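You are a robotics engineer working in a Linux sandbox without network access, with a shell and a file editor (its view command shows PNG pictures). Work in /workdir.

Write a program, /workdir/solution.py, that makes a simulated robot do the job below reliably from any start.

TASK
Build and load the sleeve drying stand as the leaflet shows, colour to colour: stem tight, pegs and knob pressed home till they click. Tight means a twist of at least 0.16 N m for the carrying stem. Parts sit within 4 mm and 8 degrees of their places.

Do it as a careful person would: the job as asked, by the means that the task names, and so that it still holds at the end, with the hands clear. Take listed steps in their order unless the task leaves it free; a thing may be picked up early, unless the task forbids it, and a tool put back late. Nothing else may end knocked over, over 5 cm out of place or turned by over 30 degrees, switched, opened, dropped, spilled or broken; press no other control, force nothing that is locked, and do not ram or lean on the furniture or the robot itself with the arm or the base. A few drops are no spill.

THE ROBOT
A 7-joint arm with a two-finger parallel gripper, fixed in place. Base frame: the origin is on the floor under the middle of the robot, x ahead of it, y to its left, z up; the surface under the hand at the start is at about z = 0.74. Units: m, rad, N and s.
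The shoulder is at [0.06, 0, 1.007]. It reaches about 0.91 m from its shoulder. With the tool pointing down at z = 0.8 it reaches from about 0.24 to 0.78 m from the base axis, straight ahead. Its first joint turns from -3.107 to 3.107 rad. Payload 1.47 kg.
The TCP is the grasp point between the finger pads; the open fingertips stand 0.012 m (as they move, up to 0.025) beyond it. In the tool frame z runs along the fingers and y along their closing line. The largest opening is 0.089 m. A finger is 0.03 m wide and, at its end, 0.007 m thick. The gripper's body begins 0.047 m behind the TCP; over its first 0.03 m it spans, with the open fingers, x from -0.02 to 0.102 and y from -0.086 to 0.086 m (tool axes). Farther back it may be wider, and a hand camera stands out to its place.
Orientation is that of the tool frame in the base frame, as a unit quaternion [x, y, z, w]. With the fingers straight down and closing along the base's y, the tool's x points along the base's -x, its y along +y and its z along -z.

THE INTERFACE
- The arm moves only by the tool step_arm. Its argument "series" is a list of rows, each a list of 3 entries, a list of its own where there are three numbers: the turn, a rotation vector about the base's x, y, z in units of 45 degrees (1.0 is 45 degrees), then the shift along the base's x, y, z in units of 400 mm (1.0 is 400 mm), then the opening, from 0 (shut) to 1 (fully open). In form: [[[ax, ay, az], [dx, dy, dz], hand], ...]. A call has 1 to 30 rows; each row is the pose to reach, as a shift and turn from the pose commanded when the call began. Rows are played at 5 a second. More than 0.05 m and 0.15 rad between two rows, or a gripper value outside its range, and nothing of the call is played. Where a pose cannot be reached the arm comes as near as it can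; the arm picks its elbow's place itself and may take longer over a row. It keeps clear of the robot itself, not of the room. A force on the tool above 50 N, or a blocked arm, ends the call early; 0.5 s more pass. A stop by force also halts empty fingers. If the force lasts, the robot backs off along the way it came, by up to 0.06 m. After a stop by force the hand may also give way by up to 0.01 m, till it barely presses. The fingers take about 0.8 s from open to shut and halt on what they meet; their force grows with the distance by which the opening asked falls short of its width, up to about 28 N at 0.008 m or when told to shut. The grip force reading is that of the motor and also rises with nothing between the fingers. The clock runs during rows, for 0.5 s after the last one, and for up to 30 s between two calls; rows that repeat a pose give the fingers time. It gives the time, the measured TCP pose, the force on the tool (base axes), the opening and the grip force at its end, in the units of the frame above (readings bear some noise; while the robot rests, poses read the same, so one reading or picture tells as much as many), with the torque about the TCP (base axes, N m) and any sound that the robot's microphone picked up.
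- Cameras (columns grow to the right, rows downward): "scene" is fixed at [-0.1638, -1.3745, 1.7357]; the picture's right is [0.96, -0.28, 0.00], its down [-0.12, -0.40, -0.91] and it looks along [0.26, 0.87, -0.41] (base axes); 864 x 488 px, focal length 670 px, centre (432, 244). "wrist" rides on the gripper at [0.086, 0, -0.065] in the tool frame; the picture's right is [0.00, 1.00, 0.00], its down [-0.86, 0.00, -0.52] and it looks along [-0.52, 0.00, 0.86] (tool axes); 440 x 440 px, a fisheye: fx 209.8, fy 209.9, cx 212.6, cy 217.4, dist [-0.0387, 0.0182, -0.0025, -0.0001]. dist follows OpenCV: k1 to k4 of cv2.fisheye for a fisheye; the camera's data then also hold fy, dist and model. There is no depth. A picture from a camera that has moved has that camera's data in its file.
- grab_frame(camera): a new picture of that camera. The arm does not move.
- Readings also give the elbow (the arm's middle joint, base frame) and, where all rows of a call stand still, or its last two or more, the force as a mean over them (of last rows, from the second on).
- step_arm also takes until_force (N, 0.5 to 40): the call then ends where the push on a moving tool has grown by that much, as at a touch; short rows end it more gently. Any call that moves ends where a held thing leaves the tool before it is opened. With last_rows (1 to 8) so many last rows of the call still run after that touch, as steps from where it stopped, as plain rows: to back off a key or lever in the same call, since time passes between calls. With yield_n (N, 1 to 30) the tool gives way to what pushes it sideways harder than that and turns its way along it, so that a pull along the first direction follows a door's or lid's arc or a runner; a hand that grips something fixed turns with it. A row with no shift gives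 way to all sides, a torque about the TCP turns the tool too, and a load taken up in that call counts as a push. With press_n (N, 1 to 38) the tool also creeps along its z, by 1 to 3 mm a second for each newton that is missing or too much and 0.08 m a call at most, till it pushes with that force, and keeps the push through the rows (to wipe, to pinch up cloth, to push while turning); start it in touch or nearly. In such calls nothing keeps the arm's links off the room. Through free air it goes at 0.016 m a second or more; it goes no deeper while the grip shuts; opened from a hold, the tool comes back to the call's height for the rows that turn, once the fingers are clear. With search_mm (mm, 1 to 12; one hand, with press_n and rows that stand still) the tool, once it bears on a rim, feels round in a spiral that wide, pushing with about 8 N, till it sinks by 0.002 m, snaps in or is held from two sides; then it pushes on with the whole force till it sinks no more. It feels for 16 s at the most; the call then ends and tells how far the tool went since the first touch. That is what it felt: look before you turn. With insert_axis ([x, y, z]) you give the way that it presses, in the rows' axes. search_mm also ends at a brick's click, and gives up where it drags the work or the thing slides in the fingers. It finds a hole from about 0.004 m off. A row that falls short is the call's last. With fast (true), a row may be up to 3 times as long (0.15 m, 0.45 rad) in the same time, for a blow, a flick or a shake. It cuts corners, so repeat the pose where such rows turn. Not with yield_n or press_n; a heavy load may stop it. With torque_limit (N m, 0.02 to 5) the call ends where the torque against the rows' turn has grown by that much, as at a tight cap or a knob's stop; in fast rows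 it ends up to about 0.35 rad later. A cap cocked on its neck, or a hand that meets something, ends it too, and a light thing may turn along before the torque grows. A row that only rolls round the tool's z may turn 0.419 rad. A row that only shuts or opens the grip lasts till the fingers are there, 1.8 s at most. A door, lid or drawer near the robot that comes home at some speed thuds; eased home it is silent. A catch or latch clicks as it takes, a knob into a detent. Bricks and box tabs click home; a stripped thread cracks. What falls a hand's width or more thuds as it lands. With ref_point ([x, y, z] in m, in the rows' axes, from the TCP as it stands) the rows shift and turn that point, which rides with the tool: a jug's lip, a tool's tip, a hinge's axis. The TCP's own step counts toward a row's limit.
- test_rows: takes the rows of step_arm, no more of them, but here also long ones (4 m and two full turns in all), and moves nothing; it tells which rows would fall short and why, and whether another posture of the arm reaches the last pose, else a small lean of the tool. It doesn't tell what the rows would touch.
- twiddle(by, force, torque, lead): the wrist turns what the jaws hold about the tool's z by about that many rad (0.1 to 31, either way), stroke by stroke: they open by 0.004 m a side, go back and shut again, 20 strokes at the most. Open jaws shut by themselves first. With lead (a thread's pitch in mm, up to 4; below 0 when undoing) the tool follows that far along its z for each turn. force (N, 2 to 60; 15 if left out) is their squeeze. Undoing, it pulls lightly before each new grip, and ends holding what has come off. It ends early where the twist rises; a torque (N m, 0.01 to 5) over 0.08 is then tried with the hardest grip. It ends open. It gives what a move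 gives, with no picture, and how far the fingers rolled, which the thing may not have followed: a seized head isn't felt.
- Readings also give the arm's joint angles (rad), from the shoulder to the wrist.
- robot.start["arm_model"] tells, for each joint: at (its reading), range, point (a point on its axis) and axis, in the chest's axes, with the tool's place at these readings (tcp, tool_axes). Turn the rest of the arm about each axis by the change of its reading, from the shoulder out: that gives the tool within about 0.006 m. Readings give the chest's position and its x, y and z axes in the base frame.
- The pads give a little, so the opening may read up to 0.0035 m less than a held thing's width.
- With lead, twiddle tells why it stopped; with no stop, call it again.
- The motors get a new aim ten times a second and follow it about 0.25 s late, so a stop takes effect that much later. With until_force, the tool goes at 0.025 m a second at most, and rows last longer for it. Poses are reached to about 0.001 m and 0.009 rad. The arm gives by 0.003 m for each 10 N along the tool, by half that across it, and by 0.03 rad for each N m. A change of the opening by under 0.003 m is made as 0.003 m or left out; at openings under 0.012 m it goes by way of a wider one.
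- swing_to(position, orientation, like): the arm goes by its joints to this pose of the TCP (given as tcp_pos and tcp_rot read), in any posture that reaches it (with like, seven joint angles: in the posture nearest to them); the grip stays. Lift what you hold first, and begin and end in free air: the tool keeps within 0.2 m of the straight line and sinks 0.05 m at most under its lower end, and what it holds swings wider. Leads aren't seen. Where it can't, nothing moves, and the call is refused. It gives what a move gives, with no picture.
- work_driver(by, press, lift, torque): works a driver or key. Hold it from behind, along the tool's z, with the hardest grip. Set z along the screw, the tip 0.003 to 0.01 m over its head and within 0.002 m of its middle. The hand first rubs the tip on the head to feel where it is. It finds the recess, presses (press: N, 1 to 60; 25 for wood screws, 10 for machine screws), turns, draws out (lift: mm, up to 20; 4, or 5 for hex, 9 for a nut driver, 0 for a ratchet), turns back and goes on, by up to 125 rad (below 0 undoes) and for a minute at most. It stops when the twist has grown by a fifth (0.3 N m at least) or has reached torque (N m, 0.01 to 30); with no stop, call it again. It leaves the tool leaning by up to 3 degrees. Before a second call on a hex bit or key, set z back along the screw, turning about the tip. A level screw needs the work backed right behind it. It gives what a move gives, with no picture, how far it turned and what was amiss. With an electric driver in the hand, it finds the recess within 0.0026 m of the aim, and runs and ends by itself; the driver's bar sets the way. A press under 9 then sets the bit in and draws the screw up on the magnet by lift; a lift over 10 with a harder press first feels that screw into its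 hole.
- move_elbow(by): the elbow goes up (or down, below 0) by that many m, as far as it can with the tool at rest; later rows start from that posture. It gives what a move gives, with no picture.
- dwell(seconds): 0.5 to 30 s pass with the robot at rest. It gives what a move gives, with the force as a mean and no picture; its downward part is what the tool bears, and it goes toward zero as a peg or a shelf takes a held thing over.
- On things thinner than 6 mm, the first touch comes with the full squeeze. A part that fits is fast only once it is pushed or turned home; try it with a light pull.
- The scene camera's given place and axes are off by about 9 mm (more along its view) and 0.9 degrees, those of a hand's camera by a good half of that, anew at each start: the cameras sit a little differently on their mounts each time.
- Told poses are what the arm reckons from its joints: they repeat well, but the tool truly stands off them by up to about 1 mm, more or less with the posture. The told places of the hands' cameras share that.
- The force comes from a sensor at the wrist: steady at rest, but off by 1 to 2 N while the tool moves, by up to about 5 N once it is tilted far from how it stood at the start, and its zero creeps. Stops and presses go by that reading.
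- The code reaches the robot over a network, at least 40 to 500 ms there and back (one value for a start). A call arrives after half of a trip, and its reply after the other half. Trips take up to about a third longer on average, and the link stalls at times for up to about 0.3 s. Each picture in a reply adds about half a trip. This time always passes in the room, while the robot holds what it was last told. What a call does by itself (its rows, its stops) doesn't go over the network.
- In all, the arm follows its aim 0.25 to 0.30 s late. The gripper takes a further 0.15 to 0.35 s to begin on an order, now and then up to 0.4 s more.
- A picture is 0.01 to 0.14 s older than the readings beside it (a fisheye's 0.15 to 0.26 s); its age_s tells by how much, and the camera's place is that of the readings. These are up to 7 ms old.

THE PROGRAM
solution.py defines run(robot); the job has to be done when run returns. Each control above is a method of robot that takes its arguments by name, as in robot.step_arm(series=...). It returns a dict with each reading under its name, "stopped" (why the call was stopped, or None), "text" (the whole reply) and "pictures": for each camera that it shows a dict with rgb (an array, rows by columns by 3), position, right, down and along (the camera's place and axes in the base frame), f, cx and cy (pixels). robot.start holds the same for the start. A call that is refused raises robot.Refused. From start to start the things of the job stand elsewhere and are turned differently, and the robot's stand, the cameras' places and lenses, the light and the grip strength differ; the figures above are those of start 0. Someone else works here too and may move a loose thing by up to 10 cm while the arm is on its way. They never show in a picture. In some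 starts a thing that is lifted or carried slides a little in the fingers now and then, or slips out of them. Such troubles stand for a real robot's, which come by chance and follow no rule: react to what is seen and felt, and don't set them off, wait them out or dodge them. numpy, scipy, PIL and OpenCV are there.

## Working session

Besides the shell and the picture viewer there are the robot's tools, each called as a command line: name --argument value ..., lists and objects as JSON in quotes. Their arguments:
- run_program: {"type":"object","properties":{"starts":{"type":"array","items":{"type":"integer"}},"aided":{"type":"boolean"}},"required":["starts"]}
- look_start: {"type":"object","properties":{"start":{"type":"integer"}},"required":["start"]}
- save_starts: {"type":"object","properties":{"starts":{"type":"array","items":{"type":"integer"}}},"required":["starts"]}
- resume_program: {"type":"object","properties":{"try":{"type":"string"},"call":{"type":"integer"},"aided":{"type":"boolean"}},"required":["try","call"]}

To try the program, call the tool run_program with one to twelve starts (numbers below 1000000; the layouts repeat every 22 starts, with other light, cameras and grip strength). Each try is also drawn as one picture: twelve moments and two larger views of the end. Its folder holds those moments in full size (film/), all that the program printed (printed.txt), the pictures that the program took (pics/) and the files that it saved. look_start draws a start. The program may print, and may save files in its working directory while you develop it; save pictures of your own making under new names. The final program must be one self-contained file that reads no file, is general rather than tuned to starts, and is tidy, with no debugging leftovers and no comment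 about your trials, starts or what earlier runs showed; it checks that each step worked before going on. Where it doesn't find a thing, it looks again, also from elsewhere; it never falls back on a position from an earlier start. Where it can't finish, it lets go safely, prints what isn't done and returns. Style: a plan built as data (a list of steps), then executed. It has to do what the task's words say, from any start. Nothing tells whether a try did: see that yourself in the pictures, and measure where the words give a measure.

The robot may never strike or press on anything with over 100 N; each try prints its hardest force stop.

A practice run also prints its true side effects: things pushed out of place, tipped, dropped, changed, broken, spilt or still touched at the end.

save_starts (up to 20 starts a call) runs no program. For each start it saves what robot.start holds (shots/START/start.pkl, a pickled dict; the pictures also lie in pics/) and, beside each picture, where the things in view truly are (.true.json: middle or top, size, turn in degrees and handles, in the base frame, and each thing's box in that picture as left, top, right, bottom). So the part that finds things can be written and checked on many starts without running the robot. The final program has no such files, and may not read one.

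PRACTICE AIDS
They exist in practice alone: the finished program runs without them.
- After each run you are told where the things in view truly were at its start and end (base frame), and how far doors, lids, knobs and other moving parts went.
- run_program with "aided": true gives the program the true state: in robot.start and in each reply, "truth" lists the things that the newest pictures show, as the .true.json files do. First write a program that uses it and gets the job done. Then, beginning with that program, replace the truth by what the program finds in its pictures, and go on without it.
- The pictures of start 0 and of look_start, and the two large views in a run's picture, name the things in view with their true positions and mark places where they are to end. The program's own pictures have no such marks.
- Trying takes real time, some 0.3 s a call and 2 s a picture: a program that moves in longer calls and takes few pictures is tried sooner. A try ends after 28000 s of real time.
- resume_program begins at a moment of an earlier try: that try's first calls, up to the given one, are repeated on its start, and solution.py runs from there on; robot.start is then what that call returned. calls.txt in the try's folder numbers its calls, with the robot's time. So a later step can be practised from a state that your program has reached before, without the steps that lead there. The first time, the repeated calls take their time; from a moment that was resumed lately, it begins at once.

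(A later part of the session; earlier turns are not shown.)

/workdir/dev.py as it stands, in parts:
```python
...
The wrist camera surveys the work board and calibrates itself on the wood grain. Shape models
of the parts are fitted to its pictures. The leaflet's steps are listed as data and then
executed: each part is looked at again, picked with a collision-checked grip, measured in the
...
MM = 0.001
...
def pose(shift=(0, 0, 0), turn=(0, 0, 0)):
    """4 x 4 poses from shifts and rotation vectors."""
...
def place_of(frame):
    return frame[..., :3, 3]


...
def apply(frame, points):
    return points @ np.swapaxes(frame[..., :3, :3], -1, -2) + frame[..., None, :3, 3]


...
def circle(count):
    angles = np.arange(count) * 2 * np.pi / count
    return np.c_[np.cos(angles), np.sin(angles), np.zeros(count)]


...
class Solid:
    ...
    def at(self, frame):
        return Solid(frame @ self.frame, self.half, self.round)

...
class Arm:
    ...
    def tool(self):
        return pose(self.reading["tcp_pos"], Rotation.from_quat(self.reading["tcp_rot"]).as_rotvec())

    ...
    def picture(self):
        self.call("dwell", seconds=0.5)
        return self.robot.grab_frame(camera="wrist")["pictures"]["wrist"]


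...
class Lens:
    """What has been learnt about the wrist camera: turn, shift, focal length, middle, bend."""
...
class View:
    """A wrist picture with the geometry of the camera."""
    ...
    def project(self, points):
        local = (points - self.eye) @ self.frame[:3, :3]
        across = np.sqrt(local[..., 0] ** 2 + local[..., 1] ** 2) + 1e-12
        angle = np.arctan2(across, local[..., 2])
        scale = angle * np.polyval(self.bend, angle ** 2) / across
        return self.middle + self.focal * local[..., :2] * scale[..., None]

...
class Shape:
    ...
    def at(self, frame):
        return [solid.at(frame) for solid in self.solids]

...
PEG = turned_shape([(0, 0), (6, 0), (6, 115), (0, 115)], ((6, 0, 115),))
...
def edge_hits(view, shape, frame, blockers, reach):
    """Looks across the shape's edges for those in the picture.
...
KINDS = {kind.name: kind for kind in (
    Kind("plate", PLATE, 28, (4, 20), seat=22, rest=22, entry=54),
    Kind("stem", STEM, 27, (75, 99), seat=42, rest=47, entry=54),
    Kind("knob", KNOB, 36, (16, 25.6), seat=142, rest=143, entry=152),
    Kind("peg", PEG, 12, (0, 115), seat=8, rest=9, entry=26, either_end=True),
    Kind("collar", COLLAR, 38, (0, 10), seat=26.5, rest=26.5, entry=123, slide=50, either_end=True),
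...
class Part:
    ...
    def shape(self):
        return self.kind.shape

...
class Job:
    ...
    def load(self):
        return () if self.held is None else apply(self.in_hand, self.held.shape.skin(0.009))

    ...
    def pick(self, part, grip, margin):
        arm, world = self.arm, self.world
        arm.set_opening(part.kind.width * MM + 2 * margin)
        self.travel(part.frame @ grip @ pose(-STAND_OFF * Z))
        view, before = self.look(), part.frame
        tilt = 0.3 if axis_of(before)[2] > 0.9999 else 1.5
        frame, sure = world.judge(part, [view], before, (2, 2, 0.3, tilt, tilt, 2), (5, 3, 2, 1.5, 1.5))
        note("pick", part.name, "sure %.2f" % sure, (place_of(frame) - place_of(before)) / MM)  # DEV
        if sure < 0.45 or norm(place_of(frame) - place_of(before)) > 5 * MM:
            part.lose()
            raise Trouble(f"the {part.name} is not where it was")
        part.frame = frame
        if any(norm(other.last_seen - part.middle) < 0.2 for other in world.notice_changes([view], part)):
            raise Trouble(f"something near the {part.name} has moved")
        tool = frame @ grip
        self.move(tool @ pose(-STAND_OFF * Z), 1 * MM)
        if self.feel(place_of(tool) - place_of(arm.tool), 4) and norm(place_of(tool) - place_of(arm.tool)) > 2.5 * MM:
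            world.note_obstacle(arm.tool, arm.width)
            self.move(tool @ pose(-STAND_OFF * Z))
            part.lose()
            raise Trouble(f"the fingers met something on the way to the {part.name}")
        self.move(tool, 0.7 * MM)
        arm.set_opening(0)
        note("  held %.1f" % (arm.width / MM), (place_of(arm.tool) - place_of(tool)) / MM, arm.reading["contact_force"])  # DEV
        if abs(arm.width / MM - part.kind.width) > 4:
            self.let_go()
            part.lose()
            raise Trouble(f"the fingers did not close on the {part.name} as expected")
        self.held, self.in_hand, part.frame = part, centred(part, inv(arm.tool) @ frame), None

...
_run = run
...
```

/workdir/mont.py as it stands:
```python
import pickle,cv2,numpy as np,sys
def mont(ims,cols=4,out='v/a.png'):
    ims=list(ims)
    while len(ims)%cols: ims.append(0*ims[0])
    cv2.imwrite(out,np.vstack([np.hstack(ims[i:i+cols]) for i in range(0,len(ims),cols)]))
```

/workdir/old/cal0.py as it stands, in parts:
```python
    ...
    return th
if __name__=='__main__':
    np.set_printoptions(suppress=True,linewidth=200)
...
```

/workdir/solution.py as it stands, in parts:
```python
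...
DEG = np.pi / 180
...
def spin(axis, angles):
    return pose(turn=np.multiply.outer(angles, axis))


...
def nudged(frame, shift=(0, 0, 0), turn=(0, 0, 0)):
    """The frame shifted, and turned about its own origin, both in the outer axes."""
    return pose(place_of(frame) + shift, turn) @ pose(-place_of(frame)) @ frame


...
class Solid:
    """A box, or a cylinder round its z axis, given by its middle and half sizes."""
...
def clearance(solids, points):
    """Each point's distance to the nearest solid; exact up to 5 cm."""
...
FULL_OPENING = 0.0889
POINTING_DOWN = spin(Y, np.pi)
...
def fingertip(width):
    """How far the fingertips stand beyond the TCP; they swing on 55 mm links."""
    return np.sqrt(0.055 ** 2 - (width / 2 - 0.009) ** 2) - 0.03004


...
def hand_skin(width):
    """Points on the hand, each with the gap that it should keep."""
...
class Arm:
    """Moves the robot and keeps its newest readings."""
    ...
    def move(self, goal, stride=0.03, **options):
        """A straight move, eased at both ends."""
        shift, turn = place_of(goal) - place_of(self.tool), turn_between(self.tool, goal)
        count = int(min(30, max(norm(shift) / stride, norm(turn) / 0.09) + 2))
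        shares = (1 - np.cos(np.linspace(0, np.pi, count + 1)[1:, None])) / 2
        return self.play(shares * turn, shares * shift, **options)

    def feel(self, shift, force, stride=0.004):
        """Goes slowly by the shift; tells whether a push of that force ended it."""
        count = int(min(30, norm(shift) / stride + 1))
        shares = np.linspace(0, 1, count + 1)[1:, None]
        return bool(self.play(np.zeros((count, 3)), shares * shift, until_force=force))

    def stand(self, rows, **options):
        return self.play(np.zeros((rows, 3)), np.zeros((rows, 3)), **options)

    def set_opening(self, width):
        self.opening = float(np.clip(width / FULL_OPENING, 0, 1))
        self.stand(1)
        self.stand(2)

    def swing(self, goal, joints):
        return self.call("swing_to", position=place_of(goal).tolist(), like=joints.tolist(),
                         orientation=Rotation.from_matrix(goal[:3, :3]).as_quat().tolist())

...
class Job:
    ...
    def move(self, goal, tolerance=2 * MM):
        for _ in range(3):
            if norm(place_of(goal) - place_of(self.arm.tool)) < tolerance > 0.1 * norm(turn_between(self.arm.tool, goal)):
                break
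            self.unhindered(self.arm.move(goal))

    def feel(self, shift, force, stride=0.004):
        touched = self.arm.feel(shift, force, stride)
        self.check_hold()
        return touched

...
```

```bash
cd /workdir; ls -la --time-style=full-iso runs/013_start13 | head; ls -la --time-style=full-iso runs/013_start13/pics | sed -n '4p;$p'; cat > t1.py <<'E'
import pickle,sys,numpy as np
L=pickle.load(open('runs/013_start13/log.pkl','rb'))
for i,(n,kw,o) in enumerate(L):
    if isinstance(o,dict) and o.get('truth') and n=='grab_frame':
        for t in o['truth']:
            if 'plate' in t['name'] and i<340 and i>40: print(i,n,{k:v for k,v in t.items() if k not in('box','name','size')})
print(L[53][2]['truth'][0])
E
python3 t1.py | cut -c1-250
```

```text
total 58692
drwxr-xr-x  4 agent agent     4096 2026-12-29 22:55:54.480593886 +0000 .
drwxr-xr-x 24 agent agent     4096 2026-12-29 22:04:10.384462960 +0000 ..
-rw-r--r--  1 agent agent    14408 1970-01-01 00:00:00.000000000 +0000 calls.txt
drwxr-xr-x  2 agent agent     4096 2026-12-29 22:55:54.432593884 +0000 film
-rw-r--r--  1 agent agent  1708955 1970-01-01 00:00:00.000000000 +0000 film.png
-rw-r--r--  1 agent agent 58246100 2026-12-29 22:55:00.688591617 +0000 log.pkl
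drwxr-xr-x  2 agent agent    12288 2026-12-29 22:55:00.590620376 +0000 pics
-rw-r--r--  1 agent agent    13022 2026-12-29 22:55:00.648591615 +0000 printed.txt
-rw-r--r--  1 agent agent    80833 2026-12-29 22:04:10.389580783 +0000 solution.py
-rw-r--r-- 1 agent agent    199 1970-01-01 00:00:00.000000000 +0000 000_scene.json
-rw-r--r-- 1 agent agent 298693 1970-01-01 00:00:00.000000000 +0000 738_wrist.png
45 grab_frame {'centre': [0.555, 0.34, 0.759], 'yaw': -90.0, 'tilt': 0, 'foot_top_z': [0.749, 0.769]}
53 grab_frame {'centre': [0.499, 0.069, 0.839], 'yaw': -91.0, 'tilt': 1, 'foot_top_z': [0.828, 0.85]}
62 grab_frame {'centre': [0.501, 0.071, 0.781], 'yaw': -90.0, 'tilt': 0, 'foot_top_z': [0.771, 0.791]}
68 grab_frame {'centre': [0.501, 0.071, 0.781], 'yaw': -90.0, 'tilt': 0, 'foot_top_z': [0.771, 0.791]}
79 grab_frame {'centre': [0.501, 0.071, 0.781], 'yaw': -90.0, 'tilt': 0, 'foot_top_z': [0.771, 0.791]}
91 grab_frame {'centre': [0.501, 0.07, 0.781], 'yaw': -90.0, 'tilt': 0, 'foot_top_z': [0.771, 0.791]}
97 grab_frame {'centre': [0.501, 0.07, 0.781], 'yaw': -90.0, 'tilt': 0, 'foot_top_z': [0.771, 0.791]}
105 grab_frame {'centre': [0.501, 0.07, 0.781], 'yaw': -90.0, 'tilt': 0, 'foot_top_z': [0.771, 0.791]}
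121 grab_frame {'centre': [0.501, 0.07, 0.781], 'yaw': -90.0, 'tilt': 0, 'foot_top_z': [0.771, 0.791]}
126 grab_frame {'centre': [0.501, 0.07, 0.781], 'yaw': -90.0, 'tilt': 0, 'foot_top_z': [0.771, 0.791]}
134 grab_frame {'centre': [0.501, 0.07, 0.781], 'yaw': -90.0, 'tilt': 0, 'foot_top_z': [0.771, 0.791]}
139 grab_frame {'centre': [0.501, 0.07, 0.781], 'yaw': -90.0, 'tilt': 0, 'foot_top_z': [0.771, 0.791]}
151 grab_frame {'centre': [0.5, 0.069, 0.781], 'yaw': -94.0, 'tilt': 0, 'foot_top_z': [0.771, 0.791]}
163 grab_frame {'centre': [0.5, 0.07, 0.781], 'yaw': -99.0, 'tilt': 0, 'foot_top_z': [0.771, 0.791]}
175 grab_frame {'centre': [0.5, 0.071, 0.781], 'yaw': -103.0, 'tilt': 0, 'foot_top_z': [0.771, 0.791]}
187 grab_frame {'centre': [0.5, 0.071, 0.781], 'yaw': -104.0, 'tilt': 0, 'foot_top_z': [0.771, 0.791]}
199 grab_frame {'centre': [0.501, 0.07, 0.781], 'yaw': -113.0, 'tilt': 0, 'foot_top_z': [0.771, 0.791]}
204 grab_frame {'centre': [0.501, 0.07, 0.781], 'yaw': -113.0, 'tilt': 0, 'foot_top_z': [0.771, 0.791]}
216 grab_frame {'centre': [0.501, 0.07, 0.781], 'yaw': -113.0, 'tilt': 0, 'foot_top_z': [0.771, 0.791]}
221 grab_frame {'centre': [0.501, 0.07, 0.781], 'yaw': -113.0, 'tilt': 0, 'foot_top_z': [0.771, 0.791]}
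233 grab_frame {'centre': [0.501, 0.071, 0.781], 'yaw': -113.0, 'tilt': 0, 'foot_top_z': [0.771, 0.791]}
245 grab_frame {'centre': [0.5, 0.07, 0.781], 'yaw': -120.0, 'tilt': 0, 'foot_top_z': [0.771, 0.791]}
257 grab_frame {'centre': [0.5, 0.07, 0.781], 'yaw': -124.0, 'tilt': 0, 'foot_top_z': [0.771, 0.791]}
269 grab_frame {'centre': [0.5, 0.069, 0.781], 'yaw': -129.0, 'tilt': 0, 'foot_top_z': [0.771, 0.791]}
281 grab_frame {'centre': [0.5, 0.07, 0.781], 'yaw': -136.0, 'tilt': 0, 'foot_top_z': [0.771, 0.791]}
293 grab_frame {'centre': [0.5, 0.07, 0.781], 'yaw': -145.0, 'tilt': 0, 'foot_top_z': [0.771, 0.791]}
308 grab_frame {'centre': [0.5, 0.07, 0.781], 'yaw': -147.0, 'tilt': 0, 'foot_top_z': [0.771, 0.791]}
330 grab_frame {'centre': [0.501, 0.069, 0.781], 'yaw': -153.0, 'tilt': 0, 'foot_top_z': [0.771, 0.791]}
335 grab_frame {'centre': [0.501, 0.069, 0.781], 'yaw': -153.0, 'tilt': 0, 'foot_top_z': [0.771, 0.791]}
{'name': 'drain plate', 'centre': [0.499, 0.069, 0.839], 'size': [0.168, 0.112, 0.02], 'yaw': -91.0, 'tilt': 1, 'foot_top_z': [0.828, 0.85]}
```

```bash
cd /workdir; cat > t1.py <<'E'
import pickle,sys,numpy as np
from dev import *
L=pickle.load(open('runs/013_start13/log.pkl','rb'))
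last=None
for i,(n,kw,o) in enumerate(L):
    if isinstance(o,dict) and 'tcp_pos' in o: last=o
    if isinstance(o,dict) and o.get('truth') and 125<i<410:
        T=pose(last['tcp_pos'],Rotation.from_quat(last['tcp_rot']).as_rotvec())
        for t in o['truth']:
            if 'peg' in t['name'] and norm(np.array(t['centre'])-place_of(T))<0.07 and last['grip_width']<0.013 and (n=='grab_frame' or i<150): print(i,n,'%.1f'%last['time'],(apply(inv(T),np.array([t['centre']]))[0]/MM).round(1),t['tilt'],t['yaw'],t['foot_top_z'],last['tcp_pos'],last['grip_width'])
E
python3 t1.py | cut -c1-250; sed -n '126,145p' runs/013_start13/calls.txt
```

```text
128 step_arm 312.8 [-0.2  0.2 53.4] 0 -90.0 [0.749, 0.864] [0.4452, 0.2408, 0.8604] 0.0118
129 step_arm 313.9 [-0.2  0.1 53.4] 0 -90.0 [0.749, 0.864] [0.4452, 0.2408, 0.8604] 0.0118
130 step_arm 315.9 [ 0.  -0.1 53.6] 0 -90.0 [0.88, 0.995] [0.4448, 0.2409, 0.9906] 0.0118
131 swing_to 319.1 [-0.7 -0.1 53.8] 0 15.0 [0.882, 0.997] [0.5357, 0.127, 0.9928] 0.0118
132 step_arm 320.7 [ 0.   0.3 53.8] 0 15.0 [0.801, 0.917] [0.5348, 0.1284, 0.9128] 0.0118
133 dwell 321.9 [-0.3  0.2 54. ] 0 15.0 [0.802, 0.917] [0.5351, 0.1284, 0.913] 0.0118
134 grab_frame 321.9 [-0.3  0.2 54. ] 0 15.0 [0.802, 0.917] [0.5351, 0.1284, 0.913] 0.0118
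135 step_arm 323.8 [ 0.4  0.2 54.2] 0 15.0 [0.872, 0.987] [0.5355, 0.1281, 0.9832] 0.0118
136 swing_to 324.8 [ 0.1  0.1 54. ] 1 15.0 [0.873, 0.988] [0.5337, 0.1265, 0.984] 0.0118
137 step_arm 326.3 [ 0.2  0.3 53.2] 1 15.0 [0.792, 0.907] [0.5336, 0.1276, 0.9032] 0.0118
138 dwell 327.5 [ 0.2  0.2 53.5] 1 15.0 [0.792, 0.908] [0.5336, 0.1275, 0.9035] 0.0118
139 grab_frame 327.5 [ 0.2  0.2 53.5] 1 15.0 [0.792, 0.908] [0.5336, 0.1275, 0.9035] 0.0118
140 step_arm 329.0 [-0.  -0.1 54.2] 0 15.0 [0.776, 0.891] [0.5323, 0.125, 0.8872] 0.0118
141 step_arm 330.1 [ 0.  -0.1 54.2] 0 15.0 [0.776, 0.891] [0.532, 0.125, 0.8872] 0.0118
142 step_arm 331.2 [-0.3 -0.2 54.2] 1 15.0 [0.776, 0.891] [0.5324, 0.1251, 0.8872] 0.0118
143 step_arm 332.4 [-1.2 -0.4 53.1] 2 15.0 [0.776, 0.891] [0.5331, 0.1254, 0.8871] 0.0118
144 step_arm 349.7 [-2.2 -0.2 52.6] 3 18.0 [0.776, 0.891] [0.5331, 0.1244, 0.8866] 0.0118
145 step_arm 350.9 [-1.6 -0.4 52.5] 4 18.0 [0.785, 0.9] [0.5303, 0.1216, 0.8955] 0.0118
146 step_arm 352.0 [-1.9 -0.6 53.2] 2 18.0 [0.79, 0.906] [0.5338, 0.1248, 0.9012] 0.0118
147 step_arm 353.6 [-2.2 -0.3 53. ] 3 18.0 [0.87, 0.986] [0.5333, 0.1244, 0.981] 0.0118
148 swing_to 356.6 [-2.  -0.5 53.3] 4 -87.0 [0.871, 0.986] [0.534, 0.1327, 0.9813] 0.0118
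149 step_arm 358.1 [-2.5  0.  53. ] 4 -87.0 [0.79, 0.906] [0.5337, 0.1323, 0.901] 0.0118
151 grab_frame 359.3 [-2.4 -0.8 53.4] 4 -87.0 [0.791, 0.906] [0.5339, 0.1322, 0.9014] 0.0118
163 grab_frame 389.1 [-1.9  0.3 51.7] 0 -87.0 [0.788, 0.903] [0.5338, 0.1339, 0.8977] 0.0118
175 grab_frame 418.9 [-2.1 -0.1 51.7] 0 -88.0 [0.788, 0.903] [0.5336, 0.1342, 0.8977] 0.0118
187 grab_frame 448.5 [-1.8 -0.4 51.9] 1 -88.0 [0.789, 0.904] [0.5333, 0.1346, 0.8979] 0.0118
199 grab_frame 478.3 [ 3.6  0.3 50.5] 13 -88.0 [0.795, 0.91] [0.5324, 0.1384, 0.9027] 0.0118
204 grab_frame 486.3 [ 2.8  0.1 50.3] 3 32.0 [0.797, 0.912] [0.5317, 0.1241, 0.9054] 0.0118
216 grab_frame 516.1 [ 0.4 -0.1 51.3] 2 31.0 [0.796, 0.911] [0.5306, 0.1235, 0.9043] 0.0118
221 grab_frame 524.0 [ 0.4  0.3 50.7] 2 -89.0 [0.785, 0.901] [0.5344, 0.133, 0.8937] 0.0118
233 grab_frame 554.6 [-0.   0.4 38.7] 1 -91.0 [0.797, 0.912] [0.5349, 0.1323, 0.8937] 0.0118
245 grab_frame 584.5 [-0.1  0.  38.6] 0 -90.0 [0.797, 0.912] [0.5343, 0.1312, 0.8936] 0.0118
257 grab_frame 614.4 [-0.2 -0.1 38.8] 0 -90.0 [0.796, 0.911] [0.5348, 0.1324, 0.8918] 0.0118
269 grab_frame 644.1 [-1.7 -0.  38.8] 0 -90.0 [0.796, 0.911] [0.5338, 0.1333, 0.8918] 0.0118
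281 grab_frame 674.2 [-2.2 -0.4 38.4] 0 -91.0 [0.798, 0.913] [0.5341, 0.1333, 0.8944] 0.0118
293 grab_frame 704.1 [-1.9 -0.4 38.8] 0 -91.0 [0.798, 0.913] [0.534, 0.1337, 0.8937] 0.0118
308 grab_frame 750.8 [-2.2  0.3 37. ] 2 -90.0 [0.8, 0.915] [0.5335, 0.1334, 0.8949] 0.0118
344 grab_frame 830.2 [ 0.1 -0.4 53.1] 0 -105.0 [0.801, 0.916] [0.5355, 0.013, 0.9121] 0.0118
372 grab_frame 889.0 [-1.1  0.1 53. ] 0 75.0 [0.802, 0.917] [0.4639, 0.128, 0.912] 0.0118
395 grab_frame 926.4 [-0.   0.4 53.8] 0 30.0 [0.802, 0.917] [0.4634, 0.0128, 0.9128] 0.0122
126 307.6 s grab_frame
127 311.3 s step_arm
128 312.8 s step_arm
129 313.9 s step_arm
130 315.9 s step_arm
131 319.1 s swing_to
132 320.7 s step_arm
133 321.9 s dwell
134 322.0 s grab_frame
135 323.8 s step_arm
136 324.8 s swing_to
137 326.3 s step_arm
138 327.5 s dwell
139 327.7 s grab_frame
140 329.0 s step_arm
141 330.1 s step_arm
142 331.2 s step_arm
143 332.4 s step_arm
144 349.7 s step_arm
145 350.9 s step_arm
```

```bash
cd /workdir; cat > replay.py <<'E'
import pickle,importlib.util,sys,os
class Stop(BaseException): pass
def module(path):
    spec=importlib.util.spec_from_file_location('M',path); M=importlib.util.module_from_spec(spec); sys.modules['M']=M; spec.loader.exec_module(M); return M
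def replay(run,upto,M=None,quiet=True):
    """returns module, job (state just before call upto+1), log"""
    L=pickle.load(open(run+'/log.pkl','rb')); M=M or module(run+'/solution.py'); jobs=[]
    class R:
        start=L[0][2]; n=0
        class Refused(Exception): pass
        def __getattr__(s,name):
            def f(**kw):
                if s.n>=upto: raise Stop
                s.n+=1; assert L[s.n][0]==name,(s.n,name,L[s.n][0])
                if isinstance(L[s.n][2],str): raise s.Refused(L[s.n][2])
                return L[s.n][2]
            return f
    init=M.Job.__init__
    def spy(s,r): init(s,r); jobs.append(s)
    M.Job.__init__=spy
    if quiet: M.note=lambda *a:None
    try: M._run(R())
    except Stop: pass
    M.Job.__init__=init
    return M,jobs[0],L
E
cat > t1.py <<'E'
from replay import *
import numpy as np,time
t=time.time()
M,J,L=replay('runs/013_start13',45); print(time.time()-t)
print(J.lens.errors.round(4),J.world.board[:3,3],J.world.foot[:3,3])
pickle.dump((J.lens.errors,J.lens.balance),open('v/lens13.pkl','wb'))
from dev import *
last=None
for i,(n,kw,o) in enumerate(L):
    if isinstance(o,dict) and 'tcp_pos' in o: last=o
    if isinstance(o,dict) and o.get('truth') and 220<i<234:
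        T=pose(last['tcp_pos'],Rotation.from_quat(last['tcp_rot']).as_rotvec())
        for t in o['truth']:
            if 'peg' in t['name'] and norm(np.array(t['centre'])-place_of(T))<0.07: print(i,n,'%.1f'%last['time'],(apply(inv(T),np.array([t['centre']]))[0]/MM).round(1),t['tilt'],t['yaw'],t['foot_top_z'],last['tcp_pos'],last['grip_width'],last['contact_force'],last['stopped'],len(kw.get('series',[])),[k for k in kw if k!='series'])
E
python3 t1.py | cut -c1-300
```

```text
19.931498765945435
[-1.0000e-04  1.5200e-02  8.0000e-04 -1.1000e-03 -2.2000e-03 -8.4000e-03
  1.7000e-03  1.7871e+00 -4.0330e-01 -1.9000e-03] [0.47006552 0.07018857 0.74920939] [0.49962665 0.06982811 0.74947448]
221 grab_frame 524.0 [ 0.4  0.3 50.7] 2 -89.0 [0.785, 0.901] [0.5344, 0.133, 0.8937] 0.0118 [-0.3, 0.5, -0.7] None 0 ['camera']
222 step_arm 525.5 [ 0.9  0.4 50.2] 2 -89.0 [0.776, 0.891] [0.5359, 0.1326, 0.8842] 0.0118 [-2.9, 0.0, 11.8] None 2 []
223 step_arm 526.6 [ 0.1  0.1 50. ] 2 -90.0 [0.776, 0.891] [0.5368, 0.1328, 0.8839] 0.0118 [-4.3, -0.2, 22.1] None 2 []
224 step_arm 527.8 [ 1.   0.6 49.7] 2 -89.0 [0.776, 0.891] [0.5366, 0.1325, 0.8837] 0.0122 [-5.5, 0.0, 30.4] None 2 []
225 step_arm 529.2 [-0.   0.4 39. ] 1 -90.0 [0.778, 0.893] [0.5367, 0.133, 0.8749] 0.0118 [0.0, 0.7, -0.1] stopped in row 4: the force on the tool changed by as much as was asked; the commanded pose now lies on the row's line, as far along as the tool got 9 ['until_force']
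226 step_arm 547.0 [ 0.9 -0.1 38.5] 1 -90.0 [0.776, 0.891] [0.5374, 0.1326, 0.8725] 0.0118 [1.5, 0.2, 6.3] None 5 ['press_n', 'search_mm', 'insert_axis']
227 step_arm 548.1 [ 0.3 -0.5 38.7] 1 -90.0 [0.792, 0.907] [0.5347, 0.132, 0.8887] 0.0118 [0.0, 0.8, -0.7] None 2 []
228 step_arm 549.3 [ 0.5  0.  39.3] 1 -90.0 [0.798, 0.913] [0.5376, 0.1333, 0.8943] 0.0118 [0.1, 0.6, -0.1] None 2 []
229 step_arm 550.9 [ 0.   0.4 39.6] 1 -90.0 [0.878, 0.993] [0.5371, 0.133, 0.9746] 0.0118 [-0.1, 0.4, -0.6] None 4 []
230 swing_to 551.9 [ 0.5 -0.2 38.8] 1 -90.0 [0.878, 0.993] [0.534, 0.1326, 0.9748] 0.0118 [-0.1, 0.6, -0.6] None 0 ['position', 'like', 'orientation']
231 step_arm 553.4 [ 1.1  0.2 38.9] 1 -91.0 [0.796, 0.912] [0.5344, 0.1323, 0.8929] 0.0118 [0.0, 0.3, -0.4] None 4 []
232 dwell 554.6 [-0.   0.4 38.7] 1 -91.0 [0.797, 0.912] [0.5349, 0.1323, 0.8937] 0.0118 [-0.2, 0.4, -0.8] None 0 ['seconds']
233 grab_frame 554.6 [-0.   0.4 38.7] 1 -91.0 [0.797, 0.912] [0.5349, 0.1323, 0.8937] 0.0118 [-0.2, 0.4, -0.8] None 0 ['camera']
```

```bash
cd /workdir; cat > t2.py <<'E'
import pickle,numpy as np,cv2
import dev as M
from dev import *
from mont import mont
L=pickle.load(open('runs/013_start13/log.pkl','rb'))
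lens=Lens(*pickle.load(open('v/lens13.pkl','rb')))
def view(i):
    o=L[i-1][2]; T=pose(o['tcp_pos'],Rotation.from_quat(o['tcp_rot']).as_rotvec())
    return View(L[i][2]['pictures']['wrist'],lens,T,o['grip_width'])
def crop(v,shape,frame,half=60,scale=4,dots=True):
    c=v.project(M.apply(frame,(shape.middle if shape.drums else 0*M.Z)[None]))[0]
    A=np.float32([[scale,0,(half-c[0])*scale],[0,scale,(half-c[1])*scale]]); n=2*half*scale
    im=cv2.warpAffine(v.picture['rgb'][...,::-1],A,(n,n),flags=cv2.INTER_CUBIC).copy()
    if dots:
        local,pix,nor,found=M.edge_hits(v,shape,frame,(),1.5); at=v.project(M.apply(frame,local)); good=found&(abs(((at-pix)*nor).sum(1))<0.8)
        for p,g in zip(at@A[:,:2].T+A[:,2],good): cv2.circle(im,tuple(np.int32(np.round(p))),1,(0,255,0) if g else (0,0,255),-1)
    return im
if __name__=='__main__':
  ims=[]
  for i in (134,344,372):
    v=view(i); f=v.tool@pose([0,0,0.0537+0.0575],np.pi*X)
    ims.append(crop(v,PEG,f,half=70,scale=3))
  for i,k,z in ((618,'sleeve',None),(425,'collar',None),(500,'collar',None)):
    v=view(i); t=min([t for t in L[i][2]['truth'] if k in t['name']],key=lambda t:norm(t['centre']-place_of(v.tool))); print(t,apply(inv(v.tool),np.array([t['centre']])))
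    sh=KINDS[k].shape; f=pose(np.array(t['centre'])-sh.middle)
    ims.append(crop(v,sh,f,half=70,scale=3))
  mont(ims,3)
E
python3 t2.py
```

```text
{'name': 'green washed sleeve', 'centre': [0.536, 0.012, 0.949], 'size': [0.04, 0.038, 0.1], 'yaw': -60.0, 'tilt': 0, 'foot_top_z': [0.898, 0.999]} [[-0.0007224  -0.00026128  0.04170312]]
{'name': 'yellow drip collar', 'centre': [0.536, 0.128, 0.904], 'size': [0.038, 0.038, 0.01], 'yaw': 163.0, 'tilt': 0, 'foot_top_z': [0.899, 0.909]} [[-0.00025191  0.00021165  0.02129981]]
{'name': 'pink drip collar', 'centre': [0.464, 0.128, 0.904], 'size': [0.038, 0.038, 0.01], 'yaw': 88.0, 'tilt': 0, 'foot_top_z': [0.899, 0.909]} [[ 0.00066886 -0.00034136  0.02029916]]
```

View /workdir/v/a.png

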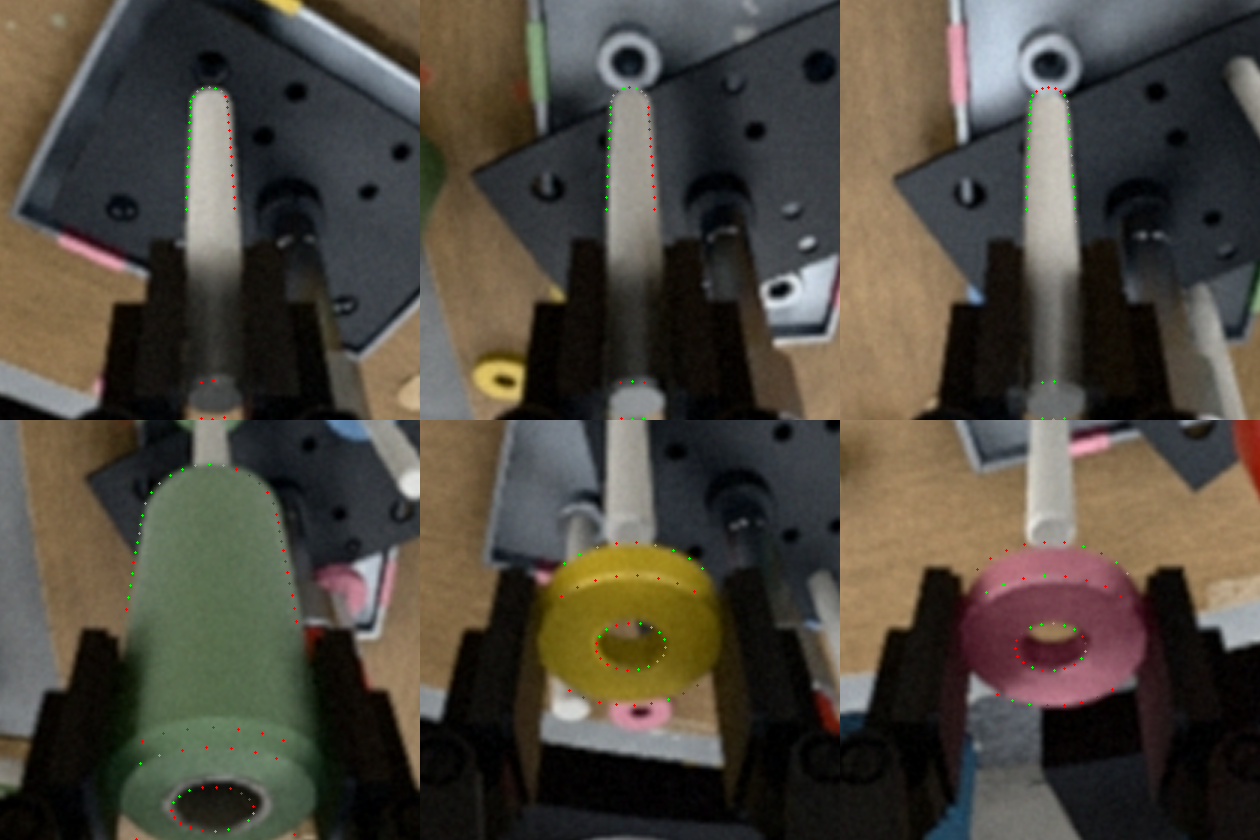

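```bash
cd /workdir; python3 - <<'E'
import pickle
L=pickle.load(open('runs/013_start13/log.pkl','rb'))
for t in L[0][2]['truth']: print({k:v for k,v in t.items() if k!='box'})
import collections
print(collections.Counter(n for n,_,_ in L))
# robot time by call kind
T=collections.Counter(); t0=0
for n,kw,o in L[1:]:
    if 'time' in o:
        T[n+('/'+'+'.join(k for k in kw if k in('until_force','search_mm')))]+=o['time']-t0; t0=o['time']
print(T)
E
```

```text
{'name': 'drain plate', 'centre': [0.555, 0.34, 0.759], 'size': [0.168, 0.112, 0.02], 'yaw': -90.0, 'tilt': 0, 'foot_top_z': [0.749, 0.769]}
{'name': 'pink drip collar', 'centre': [0.329, 0.063, 0.754], 'size': [0.038, 0.038, 0.01], 'yaw': -2.0, 'tilt': 0, 'foot_top_z': [0.749, 0.759]}
{'name': 'pink washed sleeve', 'centre': [0.339, -0.17, 0.799], 'size': [0.04, 0.038, 0.1], 'yaw': 121.0, 'tilt': 0, 'foot_top_z': [0.749, 0.849]}
{'name': 'blue drip collar', 'centre': [0.293, 0.353, 0.751], 'size': [0.038, 0.038, 0.01], 'yaw': 90.0, 'tilt': 21, 'foot_top_z': [0.74, 0.763]}
{'name': 'blue washed sleeve', 'centre': [0.523, -0.136, 0.8], 'size': [0.04, 0.038, 0.1], 'yaw': 92.0, 'tilt': 5, 'foot_top_z': [0.748, 0.852]}
{'name': 'yellow drip collar', 'centre': [0.609, 0.214, 0.754], 'size': [0.038, 0.038, 0.01], 'yaw': 87.0, 'tilt': 0, 'foot_top_z': [0.749, 0.759]}
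{'name': 'yellow washed sleeve', 'centre': [0.434, -0.258, 0.799], 'size': [0.04, 0.038, 0.1], 'yaw': -109.0, 'tilt': 0, 'foot_top_z': [0.749, 0.849]}
{'name': 'green drip collar', 'centre': [0.426, 0.467, 0.754], 'size': [0.038, 0.038, 0.01], 'yaw': 64.0, 'tilt': 0, 'foot_top_z': [0.749, 0.759]}
{'name': 'green washed sleeve', 'centre': [0.638, 0.068, 0.799], 'size': [0.04, 0.038, 0.1], 'yaw': -75.0, 'tilt': 0, 'foot_top_z': [0.749, 0.849]}
{'name': 'carrying stem', 'centre': [0.585, -0.27, 0.807], 'size': [0.027, 0.027, 0.11], 'yaw': -90.0, 'tilt': 0, 'foot_top_z': [0.752, 0.862]}
{'name': 'red knob', 'centre': [0.366, -0.033, 0.764], 'size': [0.036, 0.036, 0.031], 'yaw': 12.0, 'tilt': 0, 'foot_top_z': [0.749, 0.78]}
{'name': 'drying peg', 'centre': [0.445, 0.415, 0.806], 'size': [0.012, 0.012, 0.115], 'yaw': -90.0, 'tilt': 0, 'foot_top_z': [0.749, 0.864]}
{'name': 'drying peg', 'centre': [0.445, 0.357, 0.806], 'size': [0.012, 0.012, 0.115], 'yaw': -90.0, 'tilt': 0, 'foot_top_z': [0.749, 0.864]}
{'name': 'drying peg', 'centre': [0.445, 0.299, 0.806], 'size': [0.012, 0.012, 0.115], 'yaw': -90.0, 'tilt': 0, 'foot_top_z': [0.749, 0.864]}
{'name': 'drying peg', 'centre': [0.445, 0.241, 0.806], 'size': [0.012, 0.012, 0.115], 'yaw': -90.0, 'tilt': 0, 'foot_top_z': [0.749, 0.864]}
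{'name': 'green touch-up pot', 'centre': [0.697, 0.34, 0.775], 'size': [0.043, 0.043, 0.052], 'yaw': -90.0, 'tilt': 0, 'foot_top_z': [0.749, 0.801]}
Counter({'step_arm': 413, 'dwell': 95, 'grab_frame': 95, 'swing_to': 81, 'twiddle': 3, 'start': 1})
Counter({'step_arm/': 490.20000000000033, 'step_arm/search_mm': 336.60000000000025, 'swing_to/': 196.9999999999991, 'step_arm/until_force': 161.0999999999995, 'dwell/': 111.20000000000084, 'twiddle/': 109.60000000000002})
```

```bash
cd /workdir; cat > src/x_carry.py <<'E'
import time, pickle
def run(robot):
    log=[]; out=open('carry.txt','w'); state={'truth':robot.start['truth'],'held':None}
    def P(*a): print(*a,file=out,flush=True)
    class Spy:
        start = robot.start; Refused = robot.Refused
        def __getattr__(s, name):
            def f(**kw):
                t=time.time(); o=getattr(robot,name)(**kw); log.append((name,kw,dict(o,wall=time.time()-t,at=time.time())))
                if o.get('truth'):
                    old=state['truth']; state['truth']=o['truth']
                    if len(old)==len(o['truth']):
                        for k,(a,b) in enumerate(zip(old,o['truth'])):
                            if k!=state['held'] and norm(np.subtract(a['centre'],b['centre']))>0.004: P(len(log),name,'MOVED',b['name'],a['centre'],b['centre'],b['tilt'],'tcp',o.get('tcp_pos'))
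                if o.get('heard') or o.get('stopped'): P(len(log),name,o.get('heard'),o.get('stopped'))
                return o
            return f
    arm=Arm(Spy()); K=arm.kinematics
    def solve(p,others):
        tools=pose(p)@spin(Z,np.arange(12)*30*DEG)@POINTING_DOWN
        j,ok=K.solve(tools); ok&=K.solve(pose(Z*(1.0-p[2]))@tools)[1]
        pts,_=hand_skin(0.05)
        gap=clearance(others,apply(tools,pts)).min(1) if others else np.zeros(12)
        c=np.where(ok,-np.minimum(gap,0.02)*100+0.1*np.abs(j[:,6]),9); k=c.argmin()
        return (tools[k] if c[k]<-0.3 else None)
    def go(t): arm.swing(t,K.solve(t[None])[0][0])
    n=0
    for k,t in enumerate(robot.start['truth']):
        t=state['truth'][k]; name=t['name']; kind=[x for x in ('plate','collar','sleeve','stem','knob','peg') if x in name]
        if not kind or t['tilt']>1 or t['centre'][0]>0.68: continue
        kind=kind[0]
        if kind=='peg':
            n+=1
            if n>2: continue
        w=dict(plate=28,collar=38,sleeve=40,stem=27,knob=36,peg=12)[kind]*MM; top=t['foot_top_z'][1]
        tip=top-dict(plate=14,collar=8,sleeve=28,stem=35,knob=22,peg=28)[kind]*MM
        others=[Solid(pose(o['centre']),np.array([max(o['size'][:2])/2]*2+[(o['foot_top_z'][1]-o['foot_top_z'][0])/2]),True) for i,o in enumerate(state['truth']) if i!=k and not any(x in o['name'] for x in('board','leaflet','foot','plate'))]
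        tool=solve(np.r_[t['centre'][:2],tip+fingertip(w)],others)
        if tool is None: continue
        high=nudged(tool,Z*(1.0-tool[2,3])); arm.opening=(w+0.014)/FULL_OPENING; arm.stand(1); go(high); arm.move(tool)
        if norm(np.subtract(state['truth'][k]['centre'],t['centre']))>0.003: P('skip',name); arm.move(high); continue
        state['held']=k; arm.set_opening(0)
        def show(tag):
            o=state['truth'][k]; return '%s%s t%d w%.0f'%(tag,(apply(inv(arm.tool),np.array([o['centre']]))[0]/MM).round().astype(int).tolist(),o['tilt'],arm.width/MM)
        line=[show('')]; arm.move(high); line.append(show('up'))
        mid=pose([0.5,0.1,1.0])@pose(-place_of(high))@high
        for g in (mid,high):
            if arm.width>0.005: go(g); line.append(show('sw'))
        if arm.width>0.005:
            arm.move(nudged(tool,0.02*Z)); line.append(show('dn')); arm.feel(-0.021*Z,4)
        P(len(log),name,' '.join(line),state['truth'][k]['centre'],state['truth'][k]['tilt'])
        arm.set_opening(w+0.014); state['held']=None; arm.move(nudged(arm.tool,Z*(1.0-arm.tool[2,3])))
    pickle.dump(log,open('log.pkl','wb'))
E
cat src/a_*.py src/b_*.py src/x_carry.py > solution.py; python3 -m py_compile solution.py
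```

```text
(no output)
```

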